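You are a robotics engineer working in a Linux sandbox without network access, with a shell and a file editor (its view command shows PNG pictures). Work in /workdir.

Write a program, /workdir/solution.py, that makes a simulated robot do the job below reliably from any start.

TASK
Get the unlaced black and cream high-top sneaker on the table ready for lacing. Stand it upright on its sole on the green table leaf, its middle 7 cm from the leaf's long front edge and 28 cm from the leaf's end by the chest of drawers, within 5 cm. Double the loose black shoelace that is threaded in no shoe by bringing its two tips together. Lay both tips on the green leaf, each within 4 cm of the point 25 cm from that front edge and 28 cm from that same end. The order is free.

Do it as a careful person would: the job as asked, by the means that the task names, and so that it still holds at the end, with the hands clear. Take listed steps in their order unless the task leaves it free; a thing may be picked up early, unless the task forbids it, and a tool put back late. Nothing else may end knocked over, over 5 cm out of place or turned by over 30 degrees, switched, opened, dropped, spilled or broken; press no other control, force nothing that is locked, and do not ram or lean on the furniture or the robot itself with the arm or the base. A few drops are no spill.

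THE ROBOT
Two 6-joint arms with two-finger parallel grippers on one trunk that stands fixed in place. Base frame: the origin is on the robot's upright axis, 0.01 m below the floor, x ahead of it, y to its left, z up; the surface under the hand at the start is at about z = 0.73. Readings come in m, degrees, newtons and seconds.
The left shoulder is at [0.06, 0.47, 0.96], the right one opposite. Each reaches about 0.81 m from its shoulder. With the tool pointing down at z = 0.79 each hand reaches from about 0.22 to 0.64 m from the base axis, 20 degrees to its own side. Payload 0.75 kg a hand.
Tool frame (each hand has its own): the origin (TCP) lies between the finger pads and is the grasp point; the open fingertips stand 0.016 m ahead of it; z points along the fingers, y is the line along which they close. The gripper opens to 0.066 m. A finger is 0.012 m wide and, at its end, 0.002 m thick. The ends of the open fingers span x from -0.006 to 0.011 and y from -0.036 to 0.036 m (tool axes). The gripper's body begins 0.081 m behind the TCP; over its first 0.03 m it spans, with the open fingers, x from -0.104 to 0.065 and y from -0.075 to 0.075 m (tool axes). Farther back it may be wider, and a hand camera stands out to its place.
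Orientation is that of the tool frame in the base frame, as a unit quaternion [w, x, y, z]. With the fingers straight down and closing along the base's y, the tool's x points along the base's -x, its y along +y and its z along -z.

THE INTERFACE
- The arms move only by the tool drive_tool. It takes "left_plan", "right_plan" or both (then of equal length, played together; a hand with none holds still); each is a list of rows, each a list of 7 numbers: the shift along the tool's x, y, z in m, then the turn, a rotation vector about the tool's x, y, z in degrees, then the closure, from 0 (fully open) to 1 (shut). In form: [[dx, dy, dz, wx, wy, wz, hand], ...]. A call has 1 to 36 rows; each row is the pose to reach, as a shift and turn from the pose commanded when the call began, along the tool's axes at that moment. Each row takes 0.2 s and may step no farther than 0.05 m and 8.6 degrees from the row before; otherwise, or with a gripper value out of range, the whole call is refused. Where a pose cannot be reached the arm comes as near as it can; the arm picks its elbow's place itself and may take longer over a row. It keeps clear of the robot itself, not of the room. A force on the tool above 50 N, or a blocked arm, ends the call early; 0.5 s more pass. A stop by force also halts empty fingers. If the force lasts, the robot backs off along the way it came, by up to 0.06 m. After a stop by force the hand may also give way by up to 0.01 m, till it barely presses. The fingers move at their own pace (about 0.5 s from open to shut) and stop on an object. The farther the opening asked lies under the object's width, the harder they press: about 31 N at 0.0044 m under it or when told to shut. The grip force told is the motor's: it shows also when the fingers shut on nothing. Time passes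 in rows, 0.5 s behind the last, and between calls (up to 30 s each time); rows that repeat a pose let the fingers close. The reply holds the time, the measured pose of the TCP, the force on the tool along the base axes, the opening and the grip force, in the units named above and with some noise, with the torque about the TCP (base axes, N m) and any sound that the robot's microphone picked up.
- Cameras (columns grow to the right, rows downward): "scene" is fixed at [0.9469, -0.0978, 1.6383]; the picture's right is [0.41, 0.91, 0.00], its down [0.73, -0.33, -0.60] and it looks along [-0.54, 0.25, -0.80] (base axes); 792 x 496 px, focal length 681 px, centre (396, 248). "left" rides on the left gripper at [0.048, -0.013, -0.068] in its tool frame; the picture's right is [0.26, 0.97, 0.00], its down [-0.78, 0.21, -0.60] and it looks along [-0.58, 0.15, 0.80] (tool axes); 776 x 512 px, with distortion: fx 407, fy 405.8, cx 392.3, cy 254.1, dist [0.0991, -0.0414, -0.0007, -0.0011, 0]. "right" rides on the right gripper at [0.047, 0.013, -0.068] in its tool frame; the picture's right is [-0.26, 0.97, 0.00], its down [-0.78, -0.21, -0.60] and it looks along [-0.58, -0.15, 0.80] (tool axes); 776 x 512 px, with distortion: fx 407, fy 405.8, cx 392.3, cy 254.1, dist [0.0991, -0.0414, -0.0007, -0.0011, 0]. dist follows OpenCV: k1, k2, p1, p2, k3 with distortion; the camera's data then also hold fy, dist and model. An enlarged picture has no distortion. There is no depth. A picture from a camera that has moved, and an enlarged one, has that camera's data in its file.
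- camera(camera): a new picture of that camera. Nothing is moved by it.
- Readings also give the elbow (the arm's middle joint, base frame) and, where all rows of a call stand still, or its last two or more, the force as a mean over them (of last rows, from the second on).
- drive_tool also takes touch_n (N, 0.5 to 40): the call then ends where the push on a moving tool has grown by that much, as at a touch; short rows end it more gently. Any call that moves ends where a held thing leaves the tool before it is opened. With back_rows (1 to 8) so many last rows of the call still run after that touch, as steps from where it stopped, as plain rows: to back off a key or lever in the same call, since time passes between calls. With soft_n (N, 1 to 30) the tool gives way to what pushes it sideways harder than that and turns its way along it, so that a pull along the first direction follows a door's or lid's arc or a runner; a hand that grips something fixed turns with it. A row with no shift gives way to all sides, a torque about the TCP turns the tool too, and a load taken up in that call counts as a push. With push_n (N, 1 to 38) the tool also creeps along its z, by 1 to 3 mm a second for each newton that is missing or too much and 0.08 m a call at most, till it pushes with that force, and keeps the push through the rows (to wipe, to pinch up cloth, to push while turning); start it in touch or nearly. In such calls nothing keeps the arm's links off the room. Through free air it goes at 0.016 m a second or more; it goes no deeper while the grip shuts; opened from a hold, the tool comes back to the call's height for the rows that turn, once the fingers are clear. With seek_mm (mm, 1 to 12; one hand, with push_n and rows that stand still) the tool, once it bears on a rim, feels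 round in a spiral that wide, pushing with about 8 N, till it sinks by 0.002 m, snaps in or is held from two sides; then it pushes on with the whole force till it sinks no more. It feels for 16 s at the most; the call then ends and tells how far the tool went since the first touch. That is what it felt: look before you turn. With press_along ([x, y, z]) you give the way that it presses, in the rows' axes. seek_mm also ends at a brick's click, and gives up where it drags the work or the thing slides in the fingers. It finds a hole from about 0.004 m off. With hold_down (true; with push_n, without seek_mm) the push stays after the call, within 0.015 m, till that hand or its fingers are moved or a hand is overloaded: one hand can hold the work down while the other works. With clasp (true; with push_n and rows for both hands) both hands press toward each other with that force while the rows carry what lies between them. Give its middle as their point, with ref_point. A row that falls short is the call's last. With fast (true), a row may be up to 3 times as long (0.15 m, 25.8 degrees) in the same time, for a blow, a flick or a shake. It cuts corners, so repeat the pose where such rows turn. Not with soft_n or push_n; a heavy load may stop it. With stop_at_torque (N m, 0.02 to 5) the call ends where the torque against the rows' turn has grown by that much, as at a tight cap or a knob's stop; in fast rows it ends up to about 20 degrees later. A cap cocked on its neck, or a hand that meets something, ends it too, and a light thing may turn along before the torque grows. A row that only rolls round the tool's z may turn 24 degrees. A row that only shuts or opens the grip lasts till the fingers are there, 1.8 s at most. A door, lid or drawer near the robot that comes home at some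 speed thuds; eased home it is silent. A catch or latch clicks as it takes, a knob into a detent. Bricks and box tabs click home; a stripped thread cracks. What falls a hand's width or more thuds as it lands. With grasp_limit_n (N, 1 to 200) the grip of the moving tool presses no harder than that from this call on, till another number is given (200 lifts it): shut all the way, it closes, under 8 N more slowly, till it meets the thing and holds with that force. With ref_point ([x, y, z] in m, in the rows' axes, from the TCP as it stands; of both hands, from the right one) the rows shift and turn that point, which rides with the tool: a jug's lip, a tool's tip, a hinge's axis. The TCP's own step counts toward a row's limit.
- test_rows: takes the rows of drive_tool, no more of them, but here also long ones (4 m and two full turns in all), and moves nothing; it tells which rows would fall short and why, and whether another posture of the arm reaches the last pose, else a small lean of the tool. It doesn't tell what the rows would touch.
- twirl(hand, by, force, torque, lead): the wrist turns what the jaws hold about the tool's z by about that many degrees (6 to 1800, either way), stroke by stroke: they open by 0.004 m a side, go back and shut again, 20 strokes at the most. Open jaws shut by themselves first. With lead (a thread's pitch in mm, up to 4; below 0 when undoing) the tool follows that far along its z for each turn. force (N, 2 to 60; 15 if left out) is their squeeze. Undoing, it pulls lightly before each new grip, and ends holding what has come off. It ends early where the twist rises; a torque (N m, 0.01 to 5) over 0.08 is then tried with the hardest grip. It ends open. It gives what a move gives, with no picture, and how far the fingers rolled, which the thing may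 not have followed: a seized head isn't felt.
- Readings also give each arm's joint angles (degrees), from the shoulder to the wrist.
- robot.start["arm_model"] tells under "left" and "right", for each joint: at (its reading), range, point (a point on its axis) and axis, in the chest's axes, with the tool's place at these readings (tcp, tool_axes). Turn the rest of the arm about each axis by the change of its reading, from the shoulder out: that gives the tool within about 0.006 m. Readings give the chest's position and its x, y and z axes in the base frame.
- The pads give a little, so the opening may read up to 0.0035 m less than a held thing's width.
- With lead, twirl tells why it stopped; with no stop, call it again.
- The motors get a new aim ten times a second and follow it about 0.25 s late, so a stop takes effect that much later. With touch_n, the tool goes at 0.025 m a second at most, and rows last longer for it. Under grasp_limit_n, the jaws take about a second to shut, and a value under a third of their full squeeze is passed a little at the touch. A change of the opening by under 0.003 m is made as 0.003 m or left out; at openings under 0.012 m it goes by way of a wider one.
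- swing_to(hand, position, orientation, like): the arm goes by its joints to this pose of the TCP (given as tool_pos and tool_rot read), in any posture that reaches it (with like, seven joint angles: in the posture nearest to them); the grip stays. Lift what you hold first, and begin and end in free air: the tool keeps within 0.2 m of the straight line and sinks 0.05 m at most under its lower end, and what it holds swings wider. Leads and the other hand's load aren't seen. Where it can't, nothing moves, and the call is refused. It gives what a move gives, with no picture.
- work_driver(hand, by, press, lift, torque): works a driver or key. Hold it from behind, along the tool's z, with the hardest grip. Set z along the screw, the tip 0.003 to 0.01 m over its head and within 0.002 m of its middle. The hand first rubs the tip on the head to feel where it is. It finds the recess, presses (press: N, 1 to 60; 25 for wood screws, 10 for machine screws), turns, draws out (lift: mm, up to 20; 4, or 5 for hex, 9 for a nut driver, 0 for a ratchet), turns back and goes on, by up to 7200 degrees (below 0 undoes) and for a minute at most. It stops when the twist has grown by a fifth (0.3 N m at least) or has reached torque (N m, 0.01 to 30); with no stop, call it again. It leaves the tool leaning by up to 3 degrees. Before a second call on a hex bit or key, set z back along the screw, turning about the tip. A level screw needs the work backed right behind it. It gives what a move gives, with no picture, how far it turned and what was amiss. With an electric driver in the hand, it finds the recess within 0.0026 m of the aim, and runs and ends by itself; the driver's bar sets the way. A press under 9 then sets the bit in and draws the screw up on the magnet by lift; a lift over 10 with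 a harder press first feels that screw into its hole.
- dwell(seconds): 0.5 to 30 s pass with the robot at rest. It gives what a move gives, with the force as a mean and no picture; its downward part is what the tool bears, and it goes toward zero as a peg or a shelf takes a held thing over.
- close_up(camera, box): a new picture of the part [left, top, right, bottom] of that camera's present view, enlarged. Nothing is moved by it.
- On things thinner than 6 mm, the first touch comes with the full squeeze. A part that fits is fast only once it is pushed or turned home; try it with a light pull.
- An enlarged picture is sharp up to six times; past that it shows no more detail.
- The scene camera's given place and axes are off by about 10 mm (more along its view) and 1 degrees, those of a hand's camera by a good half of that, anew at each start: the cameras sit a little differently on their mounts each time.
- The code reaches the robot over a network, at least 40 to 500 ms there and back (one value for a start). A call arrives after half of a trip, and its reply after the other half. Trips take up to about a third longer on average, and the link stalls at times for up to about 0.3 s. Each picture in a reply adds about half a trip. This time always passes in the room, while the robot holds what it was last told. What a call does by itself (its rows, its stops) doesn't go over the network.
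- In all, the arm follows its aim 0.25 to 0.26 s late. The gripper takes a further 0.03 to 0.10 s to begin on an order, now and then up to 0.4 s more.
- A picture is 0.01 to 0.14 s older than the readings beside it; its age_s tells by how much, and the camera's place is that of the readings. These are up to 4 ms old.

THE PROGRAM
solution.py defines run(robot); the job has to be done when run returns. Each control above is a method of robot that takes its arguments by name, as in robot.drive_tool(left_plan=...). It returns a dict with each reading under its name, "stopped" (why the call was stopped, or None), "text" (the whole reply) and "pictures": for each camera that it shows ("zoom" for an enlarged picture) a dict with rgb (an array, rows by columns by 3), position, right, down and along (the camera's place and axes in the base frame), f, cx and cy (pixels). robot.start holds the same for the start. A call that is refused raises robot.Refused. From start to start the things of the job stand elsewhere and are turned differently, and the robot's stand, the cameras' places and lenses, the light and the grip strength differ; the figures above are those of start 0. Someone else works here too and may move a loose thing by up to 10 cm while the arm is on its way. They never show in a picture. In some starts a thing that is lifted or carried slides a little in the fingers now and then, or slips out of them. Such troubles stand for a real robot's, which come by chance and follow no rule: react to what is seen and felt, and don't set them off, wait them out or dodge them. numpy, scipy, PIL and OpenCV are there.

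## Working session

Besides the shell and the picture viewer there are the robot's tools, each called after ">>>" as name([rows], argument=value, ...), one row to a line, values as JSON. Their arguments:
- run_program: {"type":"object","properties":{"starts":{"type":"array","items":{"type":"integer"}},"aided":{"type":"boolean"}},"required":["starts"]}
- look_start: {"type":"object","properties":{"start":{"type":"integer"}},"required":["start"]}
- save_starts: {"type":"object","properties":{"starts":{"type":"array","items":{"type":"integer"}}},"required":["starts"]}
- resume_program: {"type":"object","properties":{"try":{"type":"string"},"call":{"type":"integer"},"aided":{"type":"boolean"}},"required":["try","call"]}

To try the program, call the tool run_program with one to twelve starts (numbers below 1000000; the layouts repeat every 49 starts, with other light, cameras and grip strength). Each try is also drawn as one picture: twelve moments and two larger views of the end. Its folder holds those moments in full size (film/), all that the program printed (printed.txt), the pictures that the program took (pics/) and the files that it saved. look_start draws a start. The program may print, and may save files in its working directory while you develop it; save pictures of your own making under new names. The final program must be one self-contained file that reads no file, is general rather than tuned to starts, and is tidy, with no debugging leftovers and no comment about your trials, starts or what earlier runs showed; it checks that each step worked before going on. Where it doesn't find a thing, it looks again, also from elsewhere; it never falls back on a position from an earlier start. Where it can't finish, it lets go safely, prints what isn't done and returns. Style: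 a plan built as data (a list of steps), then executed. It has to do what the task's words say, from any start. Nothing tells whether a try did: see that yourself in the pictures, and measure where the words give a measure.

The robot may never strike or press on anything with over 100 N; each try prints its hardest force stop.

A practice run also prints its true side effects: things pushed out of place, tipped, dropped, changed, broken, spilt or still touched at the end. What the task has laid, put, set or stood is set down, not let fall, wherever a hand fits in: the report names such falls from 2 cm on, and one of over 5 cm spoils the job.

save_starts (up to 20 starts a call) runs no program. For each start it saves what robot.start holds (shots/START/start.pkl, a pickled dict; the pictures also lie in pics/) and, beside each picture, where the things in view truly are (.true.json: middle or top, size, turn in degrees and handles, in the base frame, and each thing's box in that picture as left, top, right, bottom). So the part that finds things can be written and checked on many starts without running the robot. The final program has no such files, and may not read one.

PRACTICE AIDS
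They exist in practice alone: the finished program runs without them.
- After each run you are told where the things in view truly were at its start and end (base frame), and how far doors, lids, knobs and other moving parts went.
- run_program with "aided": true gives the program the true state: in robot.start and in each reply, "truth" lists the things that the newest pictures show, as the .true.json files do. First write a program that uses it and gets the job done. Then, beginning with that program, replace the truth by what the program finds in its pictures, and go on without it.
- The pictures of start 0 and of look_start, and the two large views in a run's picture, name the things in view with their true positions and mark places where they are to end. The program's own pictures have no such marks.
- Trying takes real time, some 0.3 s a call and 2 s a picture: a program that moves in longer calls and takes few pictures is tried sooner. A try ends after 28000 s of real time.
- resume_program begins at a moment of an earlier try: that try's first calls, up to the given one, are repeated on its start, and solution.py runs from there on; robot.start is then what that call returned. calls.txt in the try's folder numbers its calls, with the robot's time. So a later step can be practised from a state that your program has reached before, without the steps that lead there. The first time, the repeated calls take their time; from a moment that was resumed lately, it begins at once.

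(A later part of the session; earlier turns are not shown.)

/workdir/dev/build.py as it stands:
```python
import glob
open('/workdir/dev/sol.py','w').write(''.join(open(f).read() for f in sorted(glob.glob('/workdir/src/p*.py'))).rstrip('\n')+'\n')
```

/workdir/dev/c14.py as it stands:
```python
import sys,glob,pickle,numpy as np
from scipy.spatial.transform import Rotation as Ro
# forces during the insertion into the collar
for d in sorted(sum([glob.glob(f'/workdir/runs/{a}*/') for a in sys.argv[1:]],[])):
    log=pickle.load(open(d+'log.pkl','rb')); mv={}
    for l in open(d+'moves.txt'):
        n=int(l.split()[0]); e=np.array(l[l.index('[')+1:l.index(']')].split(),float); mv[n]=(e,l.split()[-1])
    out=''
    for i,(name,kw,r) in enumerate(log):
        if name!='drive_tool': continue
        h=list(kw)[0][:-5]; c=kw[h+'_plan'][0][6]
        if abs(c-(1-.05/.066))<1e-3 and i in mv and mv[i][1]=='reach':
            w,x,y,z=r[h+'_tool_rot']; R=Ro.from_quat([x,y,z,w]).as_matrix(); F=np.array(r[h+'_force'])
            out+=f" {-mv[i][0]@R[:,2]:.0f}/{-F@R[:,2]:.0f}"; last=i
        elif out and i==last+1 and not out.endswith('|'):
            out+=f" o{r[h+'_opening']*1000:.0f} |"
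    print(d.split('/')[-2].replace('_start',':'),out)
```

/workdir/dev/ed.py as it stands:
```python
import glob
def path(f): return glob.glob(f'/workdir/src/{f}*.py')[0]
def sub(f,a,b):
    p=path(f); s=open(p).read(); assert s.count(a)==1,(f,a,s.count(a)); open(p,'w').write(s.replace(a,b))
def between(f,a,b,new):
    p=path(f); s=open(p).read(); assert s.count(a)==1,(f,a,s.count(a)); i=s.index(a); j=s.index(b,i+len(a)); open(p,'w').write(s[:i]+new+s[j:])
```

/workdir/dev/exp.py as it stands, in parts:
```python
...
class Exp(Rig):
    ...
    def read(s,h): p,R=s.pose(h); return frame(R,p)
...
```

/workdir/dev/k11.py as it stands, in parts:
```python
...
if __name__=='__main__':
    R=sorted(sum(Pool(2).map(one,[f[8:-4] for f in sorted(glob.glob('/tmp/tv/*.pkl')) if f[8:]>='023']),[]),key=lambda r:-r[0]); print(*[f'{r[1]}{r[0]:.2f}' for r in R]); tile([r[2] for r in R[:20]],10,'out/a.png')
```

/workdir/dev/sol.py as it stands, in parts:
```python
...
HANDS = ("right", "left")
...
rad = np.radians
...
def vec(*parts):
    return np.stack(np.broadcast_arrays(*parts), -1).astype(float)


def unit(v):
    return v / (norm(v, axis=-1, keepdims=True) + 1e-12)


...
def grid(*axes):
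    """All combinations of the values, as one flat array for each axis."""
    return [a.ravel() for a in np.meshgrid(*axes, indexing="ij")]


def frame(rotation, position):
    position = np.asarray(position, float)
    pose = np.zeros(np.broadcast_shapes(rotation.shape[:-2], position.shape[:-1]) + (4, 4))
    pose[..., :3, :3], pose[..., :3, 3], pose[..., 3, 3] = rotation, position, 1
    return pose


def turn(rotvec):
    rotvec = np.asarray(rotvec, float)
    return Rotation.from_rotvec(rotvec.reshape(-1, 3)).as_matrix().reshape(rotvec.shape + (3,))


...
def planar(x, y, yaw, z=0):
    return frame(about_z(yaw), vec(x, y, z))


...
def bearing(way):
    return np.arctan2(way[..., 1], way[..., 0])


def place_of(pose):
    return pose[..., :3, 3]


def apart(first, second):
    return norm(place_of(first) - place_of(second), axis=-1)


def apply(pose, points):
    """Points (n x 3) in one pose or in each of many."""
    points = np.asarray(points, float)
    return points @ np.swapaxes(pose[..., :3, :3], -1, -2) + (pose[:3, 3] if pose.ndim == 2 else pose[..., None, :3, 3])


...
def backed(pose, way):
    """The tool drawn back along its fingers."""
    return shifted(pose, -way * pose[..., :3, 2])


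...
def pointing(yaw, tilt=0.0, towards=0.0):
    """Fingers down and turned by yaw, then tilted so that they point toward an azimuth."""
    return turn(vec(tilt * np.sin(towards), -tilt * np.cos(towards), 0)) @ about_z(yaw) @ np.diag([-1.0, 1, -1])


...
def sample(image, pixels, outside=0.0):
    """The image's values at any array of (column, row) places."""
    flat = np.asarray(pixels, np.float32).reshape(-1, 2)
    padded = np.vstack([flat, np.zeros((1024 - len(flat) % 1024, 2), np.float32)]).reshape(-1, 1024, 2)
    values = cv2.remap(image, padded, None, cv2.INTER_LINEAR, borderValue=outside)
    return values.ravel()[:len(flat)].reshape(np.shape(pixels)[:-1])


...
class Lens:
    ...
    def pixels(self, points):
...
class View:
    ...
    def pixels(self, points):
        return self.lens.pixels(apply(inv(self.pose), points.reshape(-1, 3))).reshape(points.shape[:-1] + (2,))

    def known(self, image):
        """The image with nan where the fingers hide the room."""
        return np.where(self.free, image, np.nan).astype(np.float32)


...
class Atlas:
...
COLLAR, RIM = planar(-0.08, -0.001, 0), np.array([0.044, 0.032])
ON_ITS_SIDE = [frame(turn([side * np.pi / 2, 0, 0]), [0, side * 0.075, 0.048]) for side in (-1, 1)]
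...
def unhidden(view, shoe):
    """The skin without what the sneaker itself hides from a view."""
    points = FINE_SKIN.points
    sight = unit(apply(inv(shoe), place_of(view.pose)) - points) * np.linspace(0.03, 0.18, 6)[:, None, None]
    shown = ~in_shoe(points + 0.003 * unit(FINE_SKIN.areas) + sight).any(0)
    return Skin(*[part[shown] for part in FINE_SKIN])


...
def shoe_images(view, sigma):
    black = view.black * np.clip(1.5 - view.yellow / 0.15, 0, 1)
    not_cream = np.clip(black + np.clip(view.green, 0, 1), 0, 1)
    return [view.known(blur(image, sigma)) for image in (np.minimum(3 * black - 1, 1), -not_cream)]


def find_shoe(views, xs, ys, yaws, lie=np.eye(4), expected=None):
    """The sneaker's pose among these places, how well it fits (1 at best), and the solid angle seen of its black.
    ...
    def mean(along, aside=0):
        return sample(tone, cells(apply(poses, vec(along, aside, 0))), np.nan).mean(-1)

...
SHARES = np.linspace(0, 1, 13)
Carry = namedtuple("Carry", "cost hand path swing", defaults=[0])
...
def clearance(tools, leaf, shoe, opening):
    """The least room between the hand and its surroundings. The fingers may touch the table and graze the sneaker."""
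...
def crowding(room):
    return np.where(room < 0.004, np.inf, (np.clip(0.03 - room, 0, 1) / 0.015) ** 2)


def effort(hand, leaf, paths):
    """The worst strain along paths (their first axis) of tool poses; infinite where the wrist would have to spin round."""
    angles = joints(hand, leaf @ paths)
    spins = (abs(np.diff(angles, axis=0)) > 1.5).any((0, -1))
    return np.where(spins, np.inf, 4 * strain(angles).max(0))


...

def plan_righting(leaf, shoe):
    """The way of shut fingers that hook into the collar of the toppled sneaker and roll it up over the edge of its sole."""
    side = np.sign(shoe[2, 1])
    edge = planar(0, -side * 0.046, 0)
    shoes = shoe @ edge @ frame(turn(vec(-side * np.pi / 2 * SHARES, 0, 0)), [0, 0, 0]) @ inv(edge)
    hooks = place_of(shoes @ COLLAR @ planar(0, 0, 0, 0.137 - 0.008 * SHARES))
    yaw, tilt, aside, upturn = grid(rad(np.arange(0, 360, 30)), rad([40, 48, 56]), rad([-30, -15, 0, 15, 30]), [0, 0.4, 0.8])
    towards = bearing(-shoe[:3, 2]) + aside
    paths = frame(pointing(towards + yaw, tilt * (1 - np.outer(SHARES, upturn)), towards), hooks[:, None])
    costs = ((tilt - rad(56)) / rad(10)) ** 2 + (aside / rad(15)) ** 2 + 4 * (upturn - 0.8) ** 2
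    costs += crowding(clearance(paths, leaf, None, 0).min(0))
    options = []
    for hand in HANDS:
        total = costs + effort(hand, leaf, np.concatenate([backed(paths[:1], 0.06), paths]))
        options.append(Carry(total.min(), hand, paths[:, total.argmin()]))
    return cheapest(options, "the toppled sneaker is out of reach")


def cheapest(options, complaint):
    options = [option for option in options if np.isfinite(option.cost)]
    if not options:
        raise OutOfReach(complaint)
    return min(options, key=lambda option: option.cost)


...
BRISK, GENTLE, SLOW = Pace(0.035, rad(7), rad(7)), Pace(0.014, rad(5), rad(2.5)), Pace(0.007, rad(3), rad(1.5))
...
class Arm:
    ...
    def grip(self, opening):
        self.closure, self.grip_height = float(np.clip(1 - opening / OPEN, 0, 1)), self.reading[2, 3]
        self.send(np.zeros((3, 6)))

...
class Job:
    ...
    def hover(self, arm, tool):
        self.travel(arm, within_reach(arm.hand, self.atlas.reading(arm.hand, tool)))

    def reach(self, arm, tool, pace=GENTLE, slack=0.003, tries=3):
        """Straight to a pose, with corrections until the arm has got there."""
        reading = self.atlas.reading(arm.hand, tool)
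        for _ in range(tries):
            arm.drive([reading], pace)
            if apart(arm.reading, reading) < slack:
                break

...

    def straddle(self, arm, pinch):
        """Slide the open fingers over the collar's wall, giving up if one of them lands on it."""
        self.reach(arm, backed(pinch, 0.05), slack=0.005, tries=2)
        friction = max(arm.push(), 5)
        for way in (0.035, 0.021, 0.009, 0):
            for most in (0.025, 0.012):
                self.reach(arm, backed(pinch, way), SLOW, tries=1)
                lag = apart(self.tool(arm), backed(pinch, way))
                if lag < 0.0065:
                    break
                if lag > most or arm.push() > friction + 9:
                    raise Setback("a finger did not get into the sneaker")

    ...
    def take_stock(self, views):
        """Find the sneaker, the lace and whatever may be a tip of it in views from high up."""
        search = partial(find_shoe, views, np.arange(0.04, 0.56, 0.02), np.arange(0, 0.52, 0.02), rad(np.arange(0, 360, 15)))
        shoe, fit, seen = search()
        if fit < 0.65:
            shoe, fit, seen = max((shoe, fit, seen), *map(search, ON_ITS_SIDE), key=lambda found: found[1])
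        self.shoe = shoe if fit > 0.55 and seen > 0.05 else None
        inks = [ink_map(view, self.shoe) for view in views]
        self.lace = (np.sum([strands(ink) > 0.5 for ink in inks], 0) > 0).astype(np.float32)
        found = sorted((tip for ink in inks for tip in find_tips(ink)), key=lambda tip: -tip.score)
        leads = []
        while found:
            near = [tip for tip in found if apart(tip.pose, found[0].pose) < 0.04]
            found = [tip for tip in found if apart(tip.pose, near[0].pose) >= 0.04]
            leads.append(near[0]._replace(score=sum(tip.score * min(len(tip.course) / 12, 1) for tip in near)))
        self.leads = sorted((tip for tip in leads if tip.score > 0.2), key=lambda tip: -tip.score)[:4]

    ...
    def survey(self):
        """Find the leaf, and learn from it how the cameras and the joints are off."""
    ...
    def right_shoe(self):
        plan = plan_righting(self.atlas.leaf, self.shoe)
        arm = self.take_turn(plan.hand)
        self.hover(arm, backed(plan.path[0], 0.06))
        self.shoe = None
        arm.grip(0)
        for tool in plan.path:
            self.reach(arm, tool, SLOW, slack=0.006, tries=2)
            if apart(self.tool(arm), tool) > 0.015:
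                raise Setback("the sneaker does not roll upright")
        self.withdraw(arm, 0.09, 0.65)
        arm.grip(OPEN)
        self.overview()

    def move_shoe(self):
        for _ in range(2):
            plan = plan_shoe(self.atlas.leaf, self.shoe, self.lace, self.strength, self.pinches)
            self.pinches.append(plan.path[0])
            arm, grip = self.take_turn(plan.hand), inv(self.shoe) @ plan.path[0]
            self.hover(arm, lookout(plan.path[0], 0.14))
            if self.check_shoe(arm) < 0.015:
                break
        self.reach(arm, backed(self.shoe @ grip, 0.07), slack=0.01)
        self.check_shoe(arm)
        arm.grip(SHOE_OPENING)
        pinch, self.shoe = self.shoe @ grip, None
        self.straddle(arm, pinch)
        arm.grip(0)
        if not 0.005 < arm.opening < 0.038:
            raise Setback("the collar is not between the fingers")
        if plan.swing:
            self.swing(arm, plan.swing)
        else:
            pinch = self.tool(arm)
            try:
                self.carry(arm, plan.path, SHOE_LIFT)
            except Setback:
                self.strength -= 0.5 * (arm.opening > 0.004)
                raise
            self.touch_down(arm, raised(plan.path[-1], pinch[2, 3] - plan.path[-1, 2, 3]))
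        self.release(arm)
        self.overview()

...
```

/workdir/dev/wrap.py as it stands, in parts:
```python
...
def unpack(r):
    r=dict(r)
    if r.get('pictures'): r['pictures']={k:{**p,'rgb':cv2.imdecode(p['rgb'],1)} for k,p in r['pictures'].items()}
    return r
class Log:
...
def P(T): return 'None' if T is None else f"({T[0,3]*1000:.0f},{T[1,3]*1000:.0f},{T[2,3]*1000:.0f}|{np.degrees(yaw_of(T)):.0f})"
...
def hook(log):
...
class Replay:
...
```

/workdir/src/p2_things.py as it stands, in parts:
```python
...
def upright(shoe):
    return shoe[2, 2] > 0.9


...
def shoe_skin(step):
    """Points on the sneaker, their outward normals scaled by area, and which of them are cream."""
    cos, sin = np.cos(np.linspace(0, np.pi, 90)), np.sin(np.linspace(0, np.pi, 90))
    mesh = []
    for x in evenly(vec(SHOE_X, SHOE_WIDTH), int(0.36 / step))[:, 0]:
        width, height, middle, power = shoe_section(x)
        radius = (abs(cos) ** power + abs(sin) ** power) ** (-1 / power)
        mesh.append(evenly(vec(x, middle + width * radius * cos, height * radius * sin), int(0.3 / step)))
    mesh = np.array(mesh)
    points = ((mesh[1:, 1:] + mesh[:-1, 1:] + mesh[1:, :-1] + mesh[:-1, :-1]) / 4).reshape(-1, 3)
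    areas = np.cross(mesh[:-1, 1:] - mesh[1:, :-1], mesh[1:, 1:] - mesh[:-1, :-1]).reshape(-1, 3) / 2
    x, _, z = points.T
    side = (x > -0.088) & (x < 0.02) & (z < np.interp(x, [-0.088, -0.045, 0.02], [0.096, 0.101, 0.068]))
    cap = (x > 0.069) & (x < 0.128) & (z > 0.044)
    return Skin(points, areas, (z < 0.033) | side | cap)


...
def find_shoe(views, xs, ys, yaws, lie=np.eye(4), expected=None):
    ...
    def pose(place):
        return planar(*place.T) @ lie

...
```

View /workdir/runs/036_start58821/film.png

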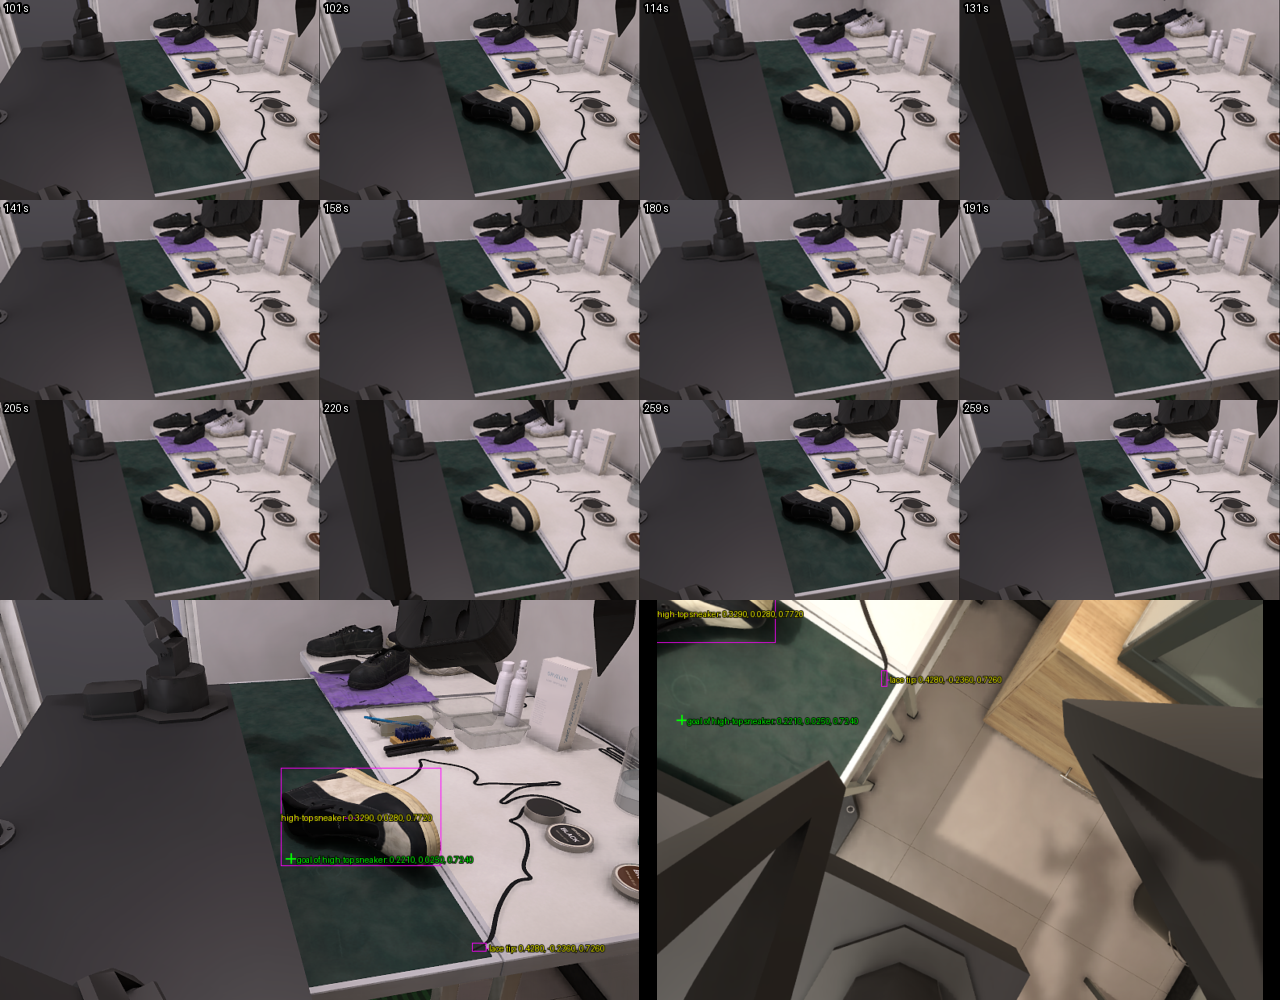

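```bash
cd /workdir; grep -n "find_shoe\|stock" runs/036_start58821/diag.txt | cut -c1-120; sed -n 1,120p src/p1_pics.py
```

```text
1:[11 116s p4]   find_shoe (-2,-21,0|167) fit 0.38 seen 0.0686 true (177,281,48|-73)t90
2:[11 116s p4]   find_shoe (-42,-128,48|-48) fit 0.90 seen 0.0381 true (177,281,48|-73)t90
3:[11 116s p4]   find_shoe (252,303,48|-73) fit 0.51 seen 0.1142 true (177,281,48|-73)t90
4:[11 116s p4] stock shoe None true (177,281,48|-73)t90 leads (278,436,0|-141)1.8 (283,19,0|-164)1.6 (291,251,0|-80)1.1 
5:[20 143s p8]   find_shoe (5,314,0|180) fit 0.26 seen 0.0591 true (177,281,48|-73)t90
6:[20 143s p8]   find_shoe (21,-137,48|-20) fit 0.62 seen 0.0432 true (177,281,48|-73)t90
7:[20 143s p8]   find_shoe (252,304,48|-72) fit 0.51 seen 0.1120 true (177,281,48|-73)t90
8:[20 143s p8] stock shoe None true (177,281,48|-73)t90 leads (284,19,0|-162)1.2 (279,438,0|-137)1.0 (211,432,0|114)1.0 
9:[48 226s p16]   find_shoe (18,-66,0|-83) fit 0.44 seen 0.1249 true (177,281,48|-73)t90
10:[48 226s p16]   find_shoe (-152,487,48|-106) fit 0.80 seen 0.0576 true (177,281,48|-73)t90
11:[48 226s p16]   find_shoe (252,302,48|-72) fit 0.46 seen 0.1908 true (177,281,48|-73)t90
12:[48 226s p16] stock shoe (-152,487,48|-106) true (177,281,48|-73)t90 leads (279,434,0|-139)2.6 (285,19,0|-164)1.8 (29
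# ---------------------------------------------------------------- pictures

def blur(image, sigma):
    return cv2.GaussianBlur(image, (0, 0), sigma)


def sample(image, pixels, outside=0.0):
    """The image's values at any array of (column, row) places."""
    flat = np.asarray(pixels, np.float32).reshape(-1, 2)
    padded = np.vstack([flat, np.zeros((1024 - len(flat) % 1024, 2), np.float32)]).reshape(-1, 1024, 2)
    values = cv2.remap(image, padded, None, cv2.INTER_LINEAR, borderValue=outside)
    return values.ravel()[:len(flat)].reshape(np.shape(pixels)[:-1])


def camera_pose(picture):
    axes = np.array([picture["right"], picture["down"], picture["along"]], float).T
    return frame(Rotation.from_matrix(axes).as_matrix(), picture["position"])


class Lens:
    def __init__(self, picture):
        self.focal = np.array([picture["f"], picture.get("fy", picture["f"])])
        self.centre = np.array([picture["cx"], picture["cy"]])
        self.distortion = np.array(picture.get("dist", np.zeros(5)), float)
        self.shape = picture["rgb"].shape[:2]

    def pixels(self, points):
        depth = np.maximum(points[..., 2], 1e-3)
        x, y = points[..., 0] / depth, points[..., 1] / depth
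        k1, k2, p1, p2, k3 = self.distortion
        r = np.minimum(x * x + y * y, 1.5)
        return np.stack([x * k + 2 * p1 * x * y + p2 * (r + 2 * x * x),
                         y * k + 2 * p2 * x * y + p1 * (r + 2 * y * y)], -1) * self.focal + self.centre

    def rays(self, pixels):
        if not len(pixels):
            return np.zeros((0, 3))
        plain = (np.asarray(pixels, float) - self.centre) / self.focal
        xy = cv2.undistortPoints(plain.reshape(-1, 1, 2), np.eye(3), self.distortion).reshape(-1, 2)
        return np.c_[xy, np.ones(len(xy))]


def finger_outlines(opening):
    """The edges of both fingers as the hand's camera sees them, in the tool's frame."""
    back = np.linspace(0, 0.045, 12)[:, None]
    edge = np.vstack([[0.0086, 0, FINGERTIP] + back[::-1] * [0.251, 0.292, -1],
                      [-0.0012, 0, FINGERTIP] + back * [-0.272, 0.051, -1]]) + [0, opening / 2, 0]
    return np.array([edge * [1, -1, 1], edge])


def finger_mask(lens, mount, opening):
    mask = np.zeros(lens.shape, np.uint8)
    for side, outline in zip((-1, 1), finger_outlines(opening)):
        q = lens.pixels(apply(inv(mount), outline))
        beyond = [q[-1] + 600 * unit(q[-1] - q[-2]), [lens.centre[0] + side * 1500, 1500], q[0] + 600 * unit(q[0] - q[1])]
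        cv2.fillPoly(mask, [np.vstack([q, beyond]).round().astype(np.int32)], 1)
    return mask


class View:
    """A hand's picture, sorted into green, bright and black by measures that shadows and exposure leave alone."""

    def __init__(self, picture, mount, opening=OPEN):
        self.lens, self.pose = Lens(picture), None
        fingers = finger_mask(self.lens, mount, opening)
        self.free = cv2.dilate(fingers, cv2.getStructuringElement(cv2.MORPH_ELLIPSE, (15, 15))) == 0
        rgb = blur(picture["rgb"].astype(np.float32), 0.7)
        tint = np.log(rgb + 4) - np.log(rgb[..., :1] + 4)
        tint -= np.median(tint[fingers > 0], axis=0)
        light = rgb.mean(2)
        leaf = (blur(tint[..., 1], 2) > 0.12) & self.free & (light < 140)
        if leaf.sum() > 25000:
            level, shade = np.median(light[leaf]), np.median(tint[..., 1][leaf])
        else:
            level, shade = np.percentile(light[self.free], 97) / 4.2, 0.28
        self.light = light / np.float32(level)
        self.green = tint[..., 1] / np.float32(shade)
        self.yellow = -tint[..., 2]
        self.bright = np.clip((self.light - 1.2) / 1.2, 0, 1)
        self.black = np.clip(1 - np.clip(self.green, 0, 1) - self.bright, 0, 1)

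    def pixels(self, points):
        return self.lens.pixels(apply(inv(self.pose), points.reshape(-1, 3))).reshape(points.shape[:-1] + (2,))

    def known(self, image):
        """The image with nan where the fingers hide the room."""
        return np.where(self.free, image, np.nan).astype(np.float32)


def fit_mount(pictures, mount):
    """The camera's true place on its hand, from where the open fingers show."""
    views = [View(picture, mount) for picture in pictures]
    room, lens, outlines = np.mean([1 - view.black for view in views], 0), views[0].lens, finger_outlines(OPEN)

    def contrast(offset, image, gap):
        q = lens.pixels((outlines - place_of(mount) - offset[..., None, None, :]) @ mount[:3, :3])
        middle, way = (q[..., 1:, :] + q[..., :-1, :]) / 2, unit(np.diff(q, axis=-2))
        out = gap * way[..., ::-1] * [1, -1] * np.array([1, -1])[:, None, None]
        step = sample(image, middle + out, np.nan) - sample(image, middle - out, np.nan)
        step = np.nan_to_num(np.minimum(step, 0.5))
        return step.sum((-1, -2)) + 3 * step[..., step.shape[-1] // 2].sum(-1)

    offsets = vec(*grid(*[np.linspace(-0.016, 0.016, 25)] * 3))
    offset = offsets[contrast(offsets, blur(room, 3), 6).argmax()]
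    for sigma, gap in ((2.5, 4), (1.2, 2)):
        image = blur(room, sigma)
        offset = polish(lambda d: -contrast(d, image, gap), offset, 0.0007)
    return shifted(mount, offset)


# ---------------------------------------------------------------- the leaf

# The green top's front, back and end borders: a point on each, its way with the green to the right, and its normal.
BORDER_POINT = np.array([[0.006, 0, 0], [0.294, 0, 0], [0, 0.001, 0]])
BORDER_WAY = np.array([[0, 1, 0], [0, -1, 0], [-1, 0, 0]])
BORDER_NORMAL = np.array([[1, 0, 0], [1, 0, 0], [0, 1, 0]])


def border_rays(view):
```

```bash
cd /workdir/dev; cat > w1.py <<'E'
import sys,io
from wrap import *
import wrap
run_=sys.argv[1]
log=Log(Replay(run_),out=io.StringIO()); log.keep=True; hook(log)
job=Job(log); job.survey()
views=[]
# redo with views
import sol
g=[]
orig=Job.take_stock
log=Log(Replay(run_),out=io.StringIO()); hook(log)
Job.take_stock=lambda s,v:g.extend(v)
job=Job(log); job.survey()
pics=[unpack(r)['pictures'][kw['camera']]['rgb'] for n,kw,r in log.log if n=='camera']
shoe,fit,seen=find_shoe(g,np.arange(0.04,0.56,0.02),np.arange(0,0.52,0.02),rad(np.arange(0,360,15)),ON_ITS_SIDE[1])
print(P(shoe),fit,seen)
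out=[]
for v,im in zip(g,pics):
    im=im.copy(); sk=unhidden(v,shoe)
    tw=apply(inv(shoe),place_of(v.pose))-sk.points; ok=(tw*sk.areas).sum(-1)>0
    px=v.pixels(apply(shoe,sk.points))
    for p,c in zip(px[ok],sk.cream[ok]): cv2.circle(im,tuple(int(a) for a in p),1,(255,0,0) if c else (0,255,255),-1)
    a=shoe_images(v,2)[0]; a=np.nan_to_num(a,nan=0)*127+128
    out.append(np.vstack([im,np.repeat(a.astype(np.uint8)[...,None],3,2)]))
cv2.imwrite('out/a.png',cv2.resize(np.hstack(out)[...,::-1],None,fx=.55,fy=.55,interpolation=cv2.INTER_AREA))
E
OMP_NUM_THREADS=1 python3 w1.py 036_start58821
```

```text
(252,303,48|-73) 0.5069632705814074 0.11423581823151746
```

View /workdir/dev/out/a.png

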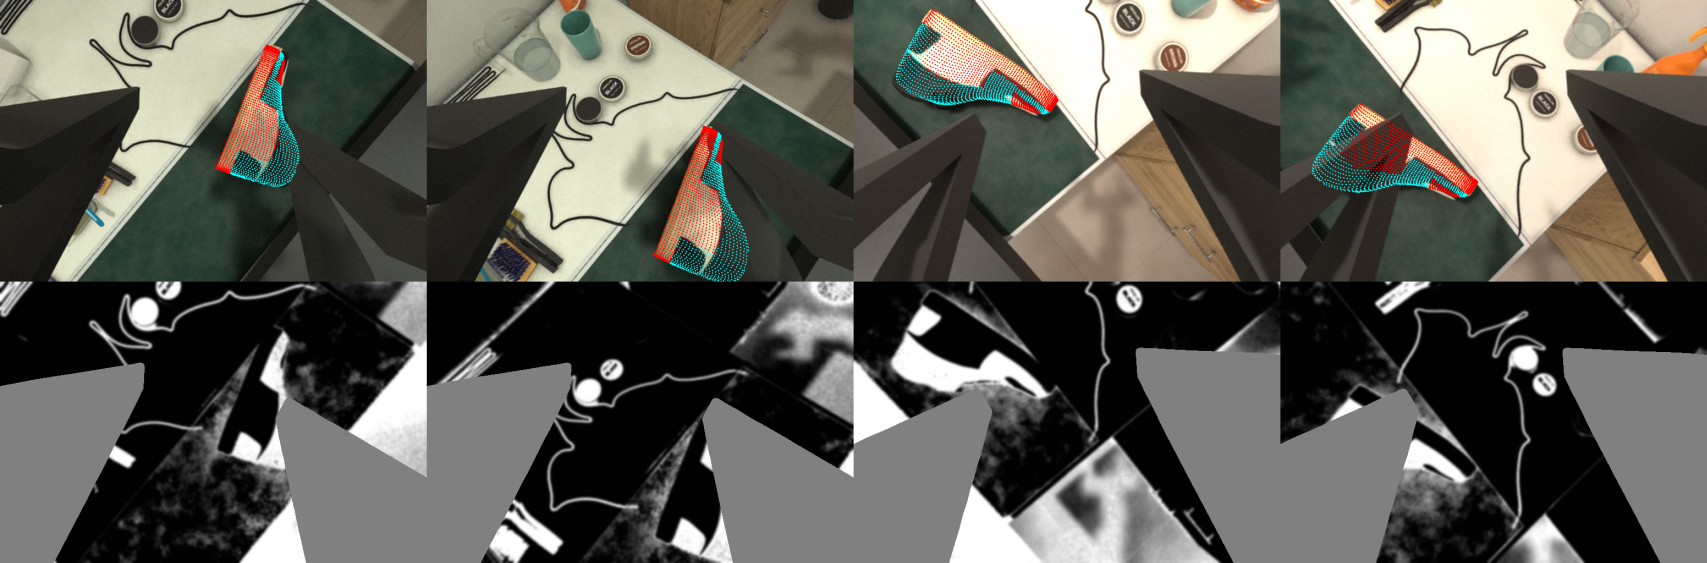

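```bash
cd /workdir/dev; cat >> w1.py <<'E'
acc={}
for v in g:
    sk=unhidden(v,shoe); tw=unit(apply(inv(shoe),place_of(v.pose))-sk.points); ok=(tw*unit(sk.areas)).sum(-1)>0.25
    b=sample(v.known(v.bright),v.pixels(apply(shoe,sk.points)),np.nan)
    for p,val in zip(sk.points[ok],b[ok]):
        if np.isfinite(val) and p[1]>0: acc.setdefault((round(p[0]/0.006),round(p[2]/0.006)),[]).append(val)
print('    ',''.join(f'{i*6:<5d}' for i in range(-24,25,5)))
for z in range(25,-1,-1): print(f'{z*6:4d}',''.join(' ' if (x,z) not in acc else '#+.'[int(min(np.mean(acc[x,z]),.99)*3)] for x in range(-24,25)))
E
OMP_NUM_THREADS=1 python3 w1.py 036_start58821
```

```text
(252,303,48|-73) 0.5069632705814074 0.11423581823151746
     -144 -114 -84  -54  -24  6    36   66   96   126  
 150        #  #                                      
 144       ############                               
 138     ###############                              
 132    ##################                            
 126    ######## ##########                           
 120   #####################                          
 114   ######################                         
 108   #######################                        
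 102   #######################                        
  96   ###########+++##########                       
  90   ###++.............++######                     
  84   ####+#...............+#####                    
  78   #######................+#####                  
  72  ########..................######                
  66  ########+.................########              
  60  #########.................#######+...           
  54  #########.................+#######++.+++...     
  48  #########.................###################   
  42  #########.................+#################### 
  36  #########..................#################### 
  30  +..........................++###########+++++..+
  24  ................................................
  18  ...............................................+
  12  ...............................................+
   6  ..............................................++
   0  #.....         ........+......+++++++#+++++.....
```

```bash
cd /workdir/dev; cp -r ../src src_v6; PYTHONPATH=. python3 - <<'E'
from ed import *
sub('p2',"        return planar(*place.T) @ lie","        return planar(*np.maximum(place, [0.03, 0, -np.inf]).T) @ lie")
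sub('p2',"side = (x > -0.088) & (x < 0.02)","side = (x > np.where(z > 0.08, -0.112, -0.088)) & (x < 0.02)")
sub('p6',"key=lambda found: found[1])","key=lambda found: found[1] * found[2])")
sub('p6',"self.shoe = shoe if fit > 0.55 and seen > 0.05 else None","self.shoe = shoe if fit > (0.55 if upright(shoe) else 0.42) and seen > 0.05 else None")
E
python3 build.py; OMP_NUM_THREADS=1 python3 w1.py 036_start58821 | head -1; ls *.py; head -30 u2.py
```

```text
(252,303,48|-73) 0.5170723821116554 0.11014300672565404
atlas.py
build.py
c1.py
c10.py
c11.py
c12.py
c13.py
c14.py
c15.py
c16.py
c17.py
c2.py
c3.py
c4.py
c5.py
c6.py
c7.py
c8.py
c9.py
carve.py
e1.py
e2.py
e3.py
e4.py
ed.py
exp.py
fingerfit.py
k0.py
k1.py
k10.py
k11.py
k2.py
k3.py
k4.py
k5.py
k6.py
k7.py
k8.py
k9.py
kin.py
m0.py
m1.py
m2.py
m3.py
m4.py
m5.py
rep.py
rig.py
sheet.py
show.py
sol.py
sol_old.py
stats.py
stub.py
t2.py
t3.py
t4.py
t5.py
t6.py
t7.py
t8.py
t_reg.py
truth.py
u1.py
u10.py
u2.py
u3.py
u4.py
u5.py
u6.py
u7.py
u8.py
u9.py
v1.py
v2.py
vis.py
w1.py
wrap.py
x0.py
x1.py
from u1 import *
def inkpic(ink,tips,true,tag=''):
    im=cv2.cvtColor((255*(1-np.nan_to_num(ink))).astype(np.uint8),cv2.COLOR_GRAY2BGR); im[np.isnan(ink)]=(200,160,120)
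    for T in true: cv2.circle(im,tuple(cells(place_of(T)).astype(int).tolist()),22,(0,200,0))
    for t in tips:
        a,b=cells(apply(t.pose,[[-0.011,0,0],[0.011,0,0]])).astype(int).tolist(); cv2.circle(im,b,9,(0,0,255))
    im=im[::-1,::-1].copy()
    for t in tips:
        b=(np.array(ink.shape[::-1])-cells(place_of(t.pose))).astype(int); cv2.putText(im,f'{t.score:.2f}',(int(b[0])+12,int(b[1])+20),0,0.6,(0,0,255),2)
    cv2.putText(im,tag,(5,25),0,0.9,(255,0,0),2)
    return im
if __name__=='__main__':
    ims=[]
    for s in map(int,sys.argv[1:]):
        views,A=solve(s); Sh=true_shoe(s); Sh[2,3]=0
        for v in views:
            t=time.time(); ink=ink_map(v,Sh); tips=find_tips(ink); ims.append(inkpic(ink,tips,true_tips(s),f'{s} {v.hand}')); 
        print(time.time()-t)
    tile(ims,4,'out/a.png',0.55)
```

>>> resume_program(try="031_start58821", call=56, aided=true)

```text
start 58821: the program ran to its end; ended at 135 s after 16 calls; force stops 0; side effects: hightop tipped; picture: runs/037_start58821/film.png
truly, at the start (base frame, m): high-top sneaker middle [0.5, 0.032, 0.8], turned -85.0 degrees; table front leaf top [0.308, 0.345, 0.724], turned -91.0 degrees; lace tip middle [0.433, 0.18, 0.726], turned -141.0 degrees; lace tip middle [0.428, -0.236, 0.726], turned -163.0 degrees; left-foot high-top tongue middle [0.5, 0.029, 0.813], turned to -0.6 degrees (shut -14.0, open 5.0); tin lid middle [0.721, -0.182, 0.739], turned -111.0 degrees; shoe wax tin middle [0.721, -0.182, 0.733], turned -111.0 degrees; tin lid middle [0.7, -0.044, 0.73], turned -91.0 degrees; shoelace middle [0.642, 0.087, 0.726]
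truly, at the end (base frame, m): high-top sneaker middle [0.329, 0.028, 0.772], turned -74.0 degrees; table front leaf top [0.308, 0.345, 0.724], turned -91.0 degrees; lace tip middle [0.433, 0.18, 0.726], turned -141.0 degrees; lace tip middle [0.428, -0.236, 0.726], turned -163.0 degrees
truly, parts that move: left-foot high-top tongue turns from -14 (shut) to 5 (open) degrees: -0.6 at the start, -0.6 to 2.6 on the way, 2.6 at the end
stand the sneaker at its place: the toppled sneaker is out o
stand the sneaker at its place: the toppled sneaker is out o
stand the sneaker at its place: the toppled sneaker is out o
stand the sneaker at its place: the toppled sneaker is out o
stand the sneaker at its place: the toppled sneaker is out o
stand the sneaker at its place: the toppled sneaker is out o
stand the sneaker at its place: the toppled sneaker is out o
stand the sneaker at its place: the toppled sneaker is out o
Not done: stand the sneaker at its place; lay one lace tip a
```

```bash
cd /workdir/dev; cat > w2.py <<'E'
from wrap import *
leaf=planar(0.1476,-0.2498,rad(-1),0.724)
shoe=planar(0.252,0.303,rad(-73),0.048)@frame(ON_ITS_SIDE[1][:3,:3],[0,0,0])
side = np.sign(shoe[2, 1])
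edge = planar(0, -side * 0.046, 0)
shoes = shoe @ edge @ frame(turn(vec(-side * np.pi / 2 * SHARES, 0, 0)), [0, 0, 0]) @ inv(edge)
hooks = place_of(shoes @ COLLAR @ planar(0, 0, 0, 0.137 - 0.008 * SHARES))
print(hooks[[0,6,12]])
yaw, tilt, aside, upturn = grid(rad(np.arange(0, 360, 30)), rad([24,32,40, 48, 56]), rad([-45,-30, -15, 0, 15, 30,45]), [0, 0.4, 0.8])
towards = bearing(-shoe[:3, 2]) + aside
paths = frame(pointing(towards + yaw, tilt * (1 - np.outer(SHARES, upturn)), towards), hooks[:, None])
cl=clearance(paths, leaf, None, 0).min(0)
for hand in HANDS:
    ef=effort(hand, leaf, np.concatenate([backed(paths[:1], 0.06), paths]))
    for t in np.unique(tilt):
        m=(tilt==t); ok=m&np.isfinite(ef)
        i=np.argmax(np.where(ok,cl,-1))
        print(hand,round(np.degrees(t)),'clmax',cl[m].max().round(3),'feasible',ok.sum(),'best',cl[i].round(3),ef[i].round(1),np.degrees([yaw[i],aside[i]]),upturn[i])
E
OMP_NUM_THREADS=1 python3 w2.py
```

```text
[[0.098 0.339 0.047]
 [0.169 0.361 0.128]
 [0.272 0.393 0.131]]
right 24 clmax -0.003 feasible 0 best -0.016 inf [  0. -45.] 0.0
right 32 clmax -0.007 feasible 0 best -0.016 inf [  0. -45.] 0.0
right 40 clmax -0.011 feasible 18 best -0.011 1.7 [300.  45.] 0.0
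right 48 clmax -0.022 feasible 24 best -0.024 4.5 [330.  45.] 0.0
right 56 clmax -0.024 feasible 18 best -0.032 0.0 [ 0. 15.] 0.0
left 24 clmax -0.003 feasible 204 best -0.003 0.0 [300.  45.] 0.0
left 32 clmax -0.007 feasible 200 best -0.007 0.0 [300.  45.] 0.0
left 40 clmax -0.011 feasible 201 best -0.011 0.0 [300.  45.] 0.0
left 48 clmax -0.022 feasible 193 best -0.022 0.0 [300.  45.] 0.0
left 56 clmax -0.024 feasible 194 best -0.024 2.2 [300.  45.] 0.0
```

```bash
cd /workdir/dev; PYTHONPATH=. python3 - <<'E'
from ed import *
sub('p4',"planar(0, 0, 0, 0.137 - 0.008 * SHARES))","planar(0, 0.012 * side, 0, 0.139 - 0.01 * SHARES))")
sub('p4',"rad([40, 48, 56]), rad([-30, -15, 0, 15, 30])","rad([10, 20, 30, 40, 50]), rad([-20, 0, 20])")
sub('p4',"((tilt - rad(56)) / rad(10)) ** 2","((tilt - rad(50)) / rad(15)) ** 2")
E
python3 build.py; cat >> w2.py <<'E'
p=plan_righting(leaf,shoe); print(p.hand,p.cost,[ (P(t),round(np.degrees(np.arccos(-t[2,2])))) for t in p.path[::3]])
E
OMP_NUM_THREADS=1 python3 w2.py | tail -1
```

```text
left 8.145289644948605 [('(96,339,59|107)', 10), ('(129,349,107|107)', 8), ('(177,364,137|107)', 6), ('(231,380,145|107)', 4), ('(283,396,131|107)', 2)]
```

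>>> resume_program(try="031_start58821", call=56, aided=true)

```text
start 58821: the program ran to its end; ended at 541 s after 174 calls; force stops 8, the hardest at 63 N; side effects: hightop tipped; picture: runs/038_start58821/film.png
truly, at the start (base frame, m): high-top sneaker middle [0.5, 0.032, 0.8], turned -85.0 degrees; table front leaf top [0.308, 0.345, 0.724], turned -91.0 degrees; lace tip middle [0.433, 0.18, 0.726], turned -141.0 degrees; lace tip middle [0.428, -0.236, 0.726], turned -163.0 degrees; left-foot high-top tongue middle [0.5, 0.029, 0.813], turned to -0.6 degrees (shut -14.0, open 5.0); tin lid middle [0.721, -0.182, 0.739], turned -111.0 degrees; shoe wax tin middle [0.721, -0.182, 0.733], turned -111.0 degrees; tin lid middle [0.7, -0.044, 0.73], turned -91.0 degrees; shoelace middle [0.642, 0.087, 0.726]
truly, at the end (base frame, m): high-top sneaker middle [0.413, -0.018, 0.772], turned -59.0 degrees; table front leaf top [0.308, 0.345, 0.724], turned -91.0 degrees; lace tip middle [0.433, 0.18, 0.726], turned -141.0 degrees; lace tip middle [0.428, -0.236, 0.726], turned -163.0 degrees
truly, parts that move: left-foot high-top tongue turns from -14 (shut) to 5 (open) degrees: -0.6 at the start, -0.6 to 4.7 on the way, 4.4 at the end
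stand the sneaker at its place: the left hand was stopped: s
stand the sneaker at its place: the left hand was stopped: s
stand the sneaker at its place: the left hand was stopped: s
stand the sneaker at its place: the sneaker does not roll up
stand the sneaker at its place: the left hand was stopped: s
stand the sneaker at its place: the left hand was stopped: s
stand the sneaker at its place: the left hand was stopped: s
stand the sneaker at its place: the left hand was stopped: s
Not done: stand the sneaker at its place; lay one lace tip a
```

```bash
cd /workdir; grep -v find_shoe runs/038_start58821/diag.txt | cut -c1-150 | head -14; sed -n 8,24p runs/038_start58821/moves.txt
```

```text
[11 116s p4] stock shoe (252,307,48|-73) true (177,281,48|-73)t90 leads (283,19,0|-164)1.6 (280,442,0|-137)1.5 (29,1,0|7)0.3 true (278,435,2|-140)t0 (
[16 146s p4] grip left 0.0 (87,340,118|107) [-4. 11.  3.]
[17 148s p4] drive SETBACK the left hand was stopped: stopped in row 10 (left hand): the force on
[17 148s p4] PRINT stand the sneaker at its place: the left hand was stopped: stopped in row 10 (left hand): the force on the too
[32 176s p8] stock shoe (254,299,48|-68) true (180,268,48|-69)t90 leads (278,442,0|-138)1.5 (284,20,0|-158)1.1 true (278,435,2|-140)t0 (280,19,2|-162)
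[37 202s p8] grip left 0.0 (87,321,114|112) [-3. 13.  1.]
[38 205s p8] drive SETBACK the left hand was stopped: stopped in row 9 (left hand): the force on 
[38 205s p8] PRINT stand the sneaker at its place: the left hand was stopped: stopped in row 9 (left hand): the force on the tool
[53 232s p12] stock shoe (255,293,48|-64) true (183,257,48|-65)t90 leads (279,443,0|-137)1.4 (282,19,0|-164)1.2 true (278,435,2|-140)t0 (280,19,2|-162
[58 258s p12] grip left 0.0 (89,302,114|116) [-3. 10.  3.]
[59 261s p12] drive SETBACK the left hand was stopped: stopped in row 9 (left hand): the force on 
[59 261s p12] PRINT stand the sneaker at its place: the left hand was stopped: stopped in row 9 (left hand): the force on the tool
[75 290s p16] stock shoe (261,286,48|-62) true (191,246,48|-63)t90 leads (279,443,0|-136)1.5 (283,19,0|-160)1.1 (26,2,0|6)0.4 true (278,435,2|-140)t0 
[80 316s p16] grip left 0.0 (94,288,113|118) [-2.  2.  3.]
12 r err [ 3.  0. -4.] F 14 z 425 elb 100 o66.0 travel
15 l err [1. 3. 0.] F 10 z 118 elb 90 o66.0 travel
19 l err [-3.  2. -7.] F 10 z 112 elb 91 o29.9 withdraw
21 l err [ 0.  0. -1.] F 8 z 183 elb 87 o42.2 withdraw
24 l err [ 1.  1. -2.] F 6 z 450 elb 71 o66.0 travel
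26 l err [-1.  1.  4.] F 17 z 456 elb 68 o66.0 travel
28 l err [ 1.  1. -2.] F 12 z 430 elb 99 o66.0 travel
29 r err [ 0.  3. -1.] F 15 z 449 elb 70 o66.0 travel
31 r err [ 2. -1. -1.] F 16 z 449 elb 69 o66.0 travel
33 r err [ 0.  2. -2.] F 14 z 427 elb 99 o66.0 travel
36 l err [ 2.  4. -4.] F 15 z 114 elb 84 o66.0 travel
40 l err [-3.  1. -7.] F 9 z 113 elb 84 o29.9 withdraw
42 l err [ 0.  0. -0.] F 8 z 185 elb 80 o42.2 withdraw
45 l err [ 0.  1. -2.] F 10 z 451 elb 71 o66.0 travel
47 l err [-1.  2.  5.] F 15 z 458 elb 68 o66.0 travel
49 l err [ 1.  0. -3.] F 12 z 430 elb 99 o66.0 travel
50 r err [ 0.  2. -1.] F 16 z 449 elb 70 o66.0 travel
```

View /workdir/runs/038_start58821/film.png

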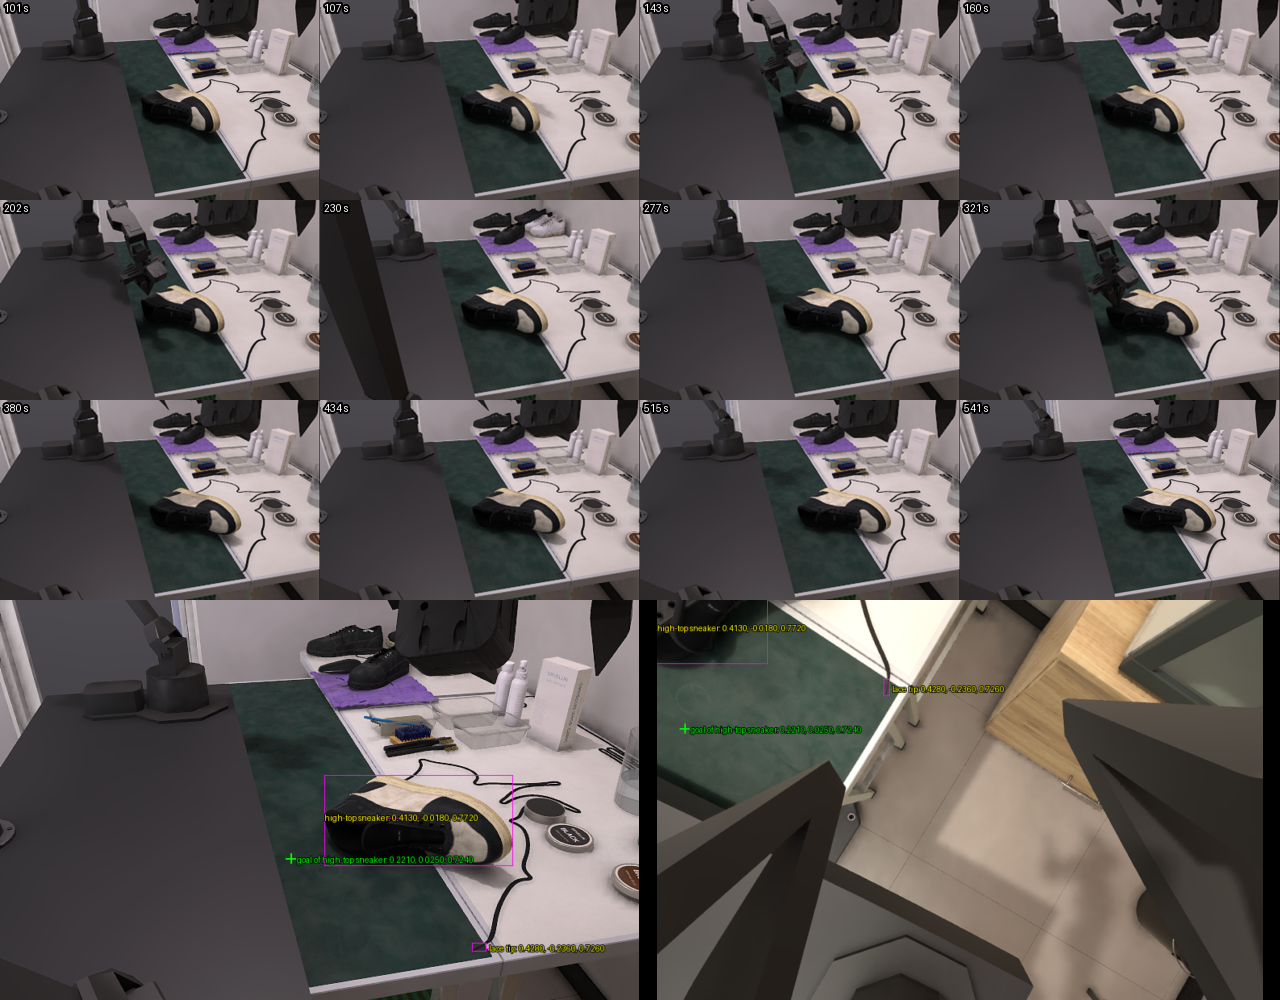

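```bash
cd /workdir/dev; PYTHONPATH=. python3 - <<'E'
from ed import *
import re
s=open('/workdir/src/p4_plan.py').read()
a=s.index('def plan_righting'); b=s.index('def cheapest')
s=s[:a]+'''def plan_righting(leaf, shoe):
    """The way of shut fingers that sink before the collar of the toppled sneaker, hook under its upper rim,
    and roll it up over the edge of its sole."""
    side, shares = np.sign(shoe[2, 1]), np.r_[0, SHARES]
    edge = planar(0, -side * 0.046, 0)
    shoes = shoe @ edge @ frame(turn(vec(-side * np.pi / 2 * shares, 0, 0)), [0, 0, 0]) @ inv(edge)
    rims = place_of(shoes @ COLLAR @ planar(0, side * 0.027, 0, 0.15))
    rims[0] += 0.015 * shoe[:3, 2]
    yaw, tilt, aside, upturn = grid(rad(np.arange(0, 360, 30)), rad([10, 20, 30, 40, 50]), rad([-20, 0, 20]), rad([-30, 0, 20, 40]))
    towards, tilts = bearing(-shoe[:3, 2]) + aside, tilt - np.outer(shares, upturn)
    rotations = pointing(towards + yaw, tilts, towards)
    flanks = pointing(0, tilts + np.pi / 2, towards)[..., 2]
    paths = frame(rotations, rims[:, None] + 0.018 * rotations[..., 2] - 0.011 * flanks)
    costs = ((tilt - rad(50)) / rad(15)) ** 2 + (aside / rad(15)) ** 2 + (tilts[-1] / rad(25)) ** 2
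    costs += crowding(clearance(paths, leaf, None, 0).min(0))
    options = []
    for hand in HANDS:
        total = costs + effort(hand, leaf, np.concatenate([backed(paths[:1], 0.06), paths]))
        options.append(Carry(total.min(), hand, paths[:, total.argmin()]))
    return cheapest(options, "the toppled sneaker is out of reach")


'''+s[b:]
open('/workdir/src/p4_plan.py','w').write(s)
sub('p6','''        self.hover(arm, backed(plan.path[0], 0.06))
        self.shoe = None
        arm.grip(0)
        for tool in plan.path:
''','''        self.hover(arm, backed(plan.path[0], 0.08))
        self.shoe = None
        arm.grip(0)
        self.advance(arm, plan.path[0])
        for tool in plan.path[1:]:
''')
sub('p6','''    def straddle(self, arm, pinch):
        """Slide the open fingers over the collar's wall, giving up if one of them lands on it."""
        self.reach(arm, backed(pinch, 0.05), slack=0.005, tries=2)''','''    def advance(self, arm, tool):
        """Slide the fingers past the collar's rim to a pose, giving up if one of them lands on it."""
        self.reach(arm, backed(tool, 0.05), slack=0.005, tries=2)''')
sub('p6','''                self.reach(arm, backed(pinch, way), SLOW, tries=1)
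                lag = apart(self.tool(arm), backed(pinch, way))''','''                self.reach(arm, backed(tool, way), SLOW, tries=1)
                lag = apart(self.tool(arm), backed(tool, way))''')
sub('p6','"a finger did not get into the sneaker"','"a finger landed on the sneaker"')
sub('p6','self.straddle(arm, pinch)','self.advance(arm, pinch)')
E
sed -i 's/straddle/advance/g' c14.py; python3 build.py; grep -n -A4 "^def pointing" sol.py; OMP_NUM_THREADS=1 python3 w2.py | tail -1
```

```text
128:def pointing(yaw, tilt=0.0, towards=0.0):
129-    """Fingers down and turned by yaw, then tilted so that they point toward an azimuth."""
130-    return turn(vec(tilt * np.sin(towards), -tilt * np.cos(towards), 0)) @ about_z(yaw) @ np.diag([-1.0, 1, -1])
131-
132-
left 9.556356026461522 [('(63,329,54|77)', 10), ('(101,340,91|77)', 10), ('(149,355,131|77)', 10), ('(209,374,148|77)', 10), ('(271,392,140|77)', 10)]
```

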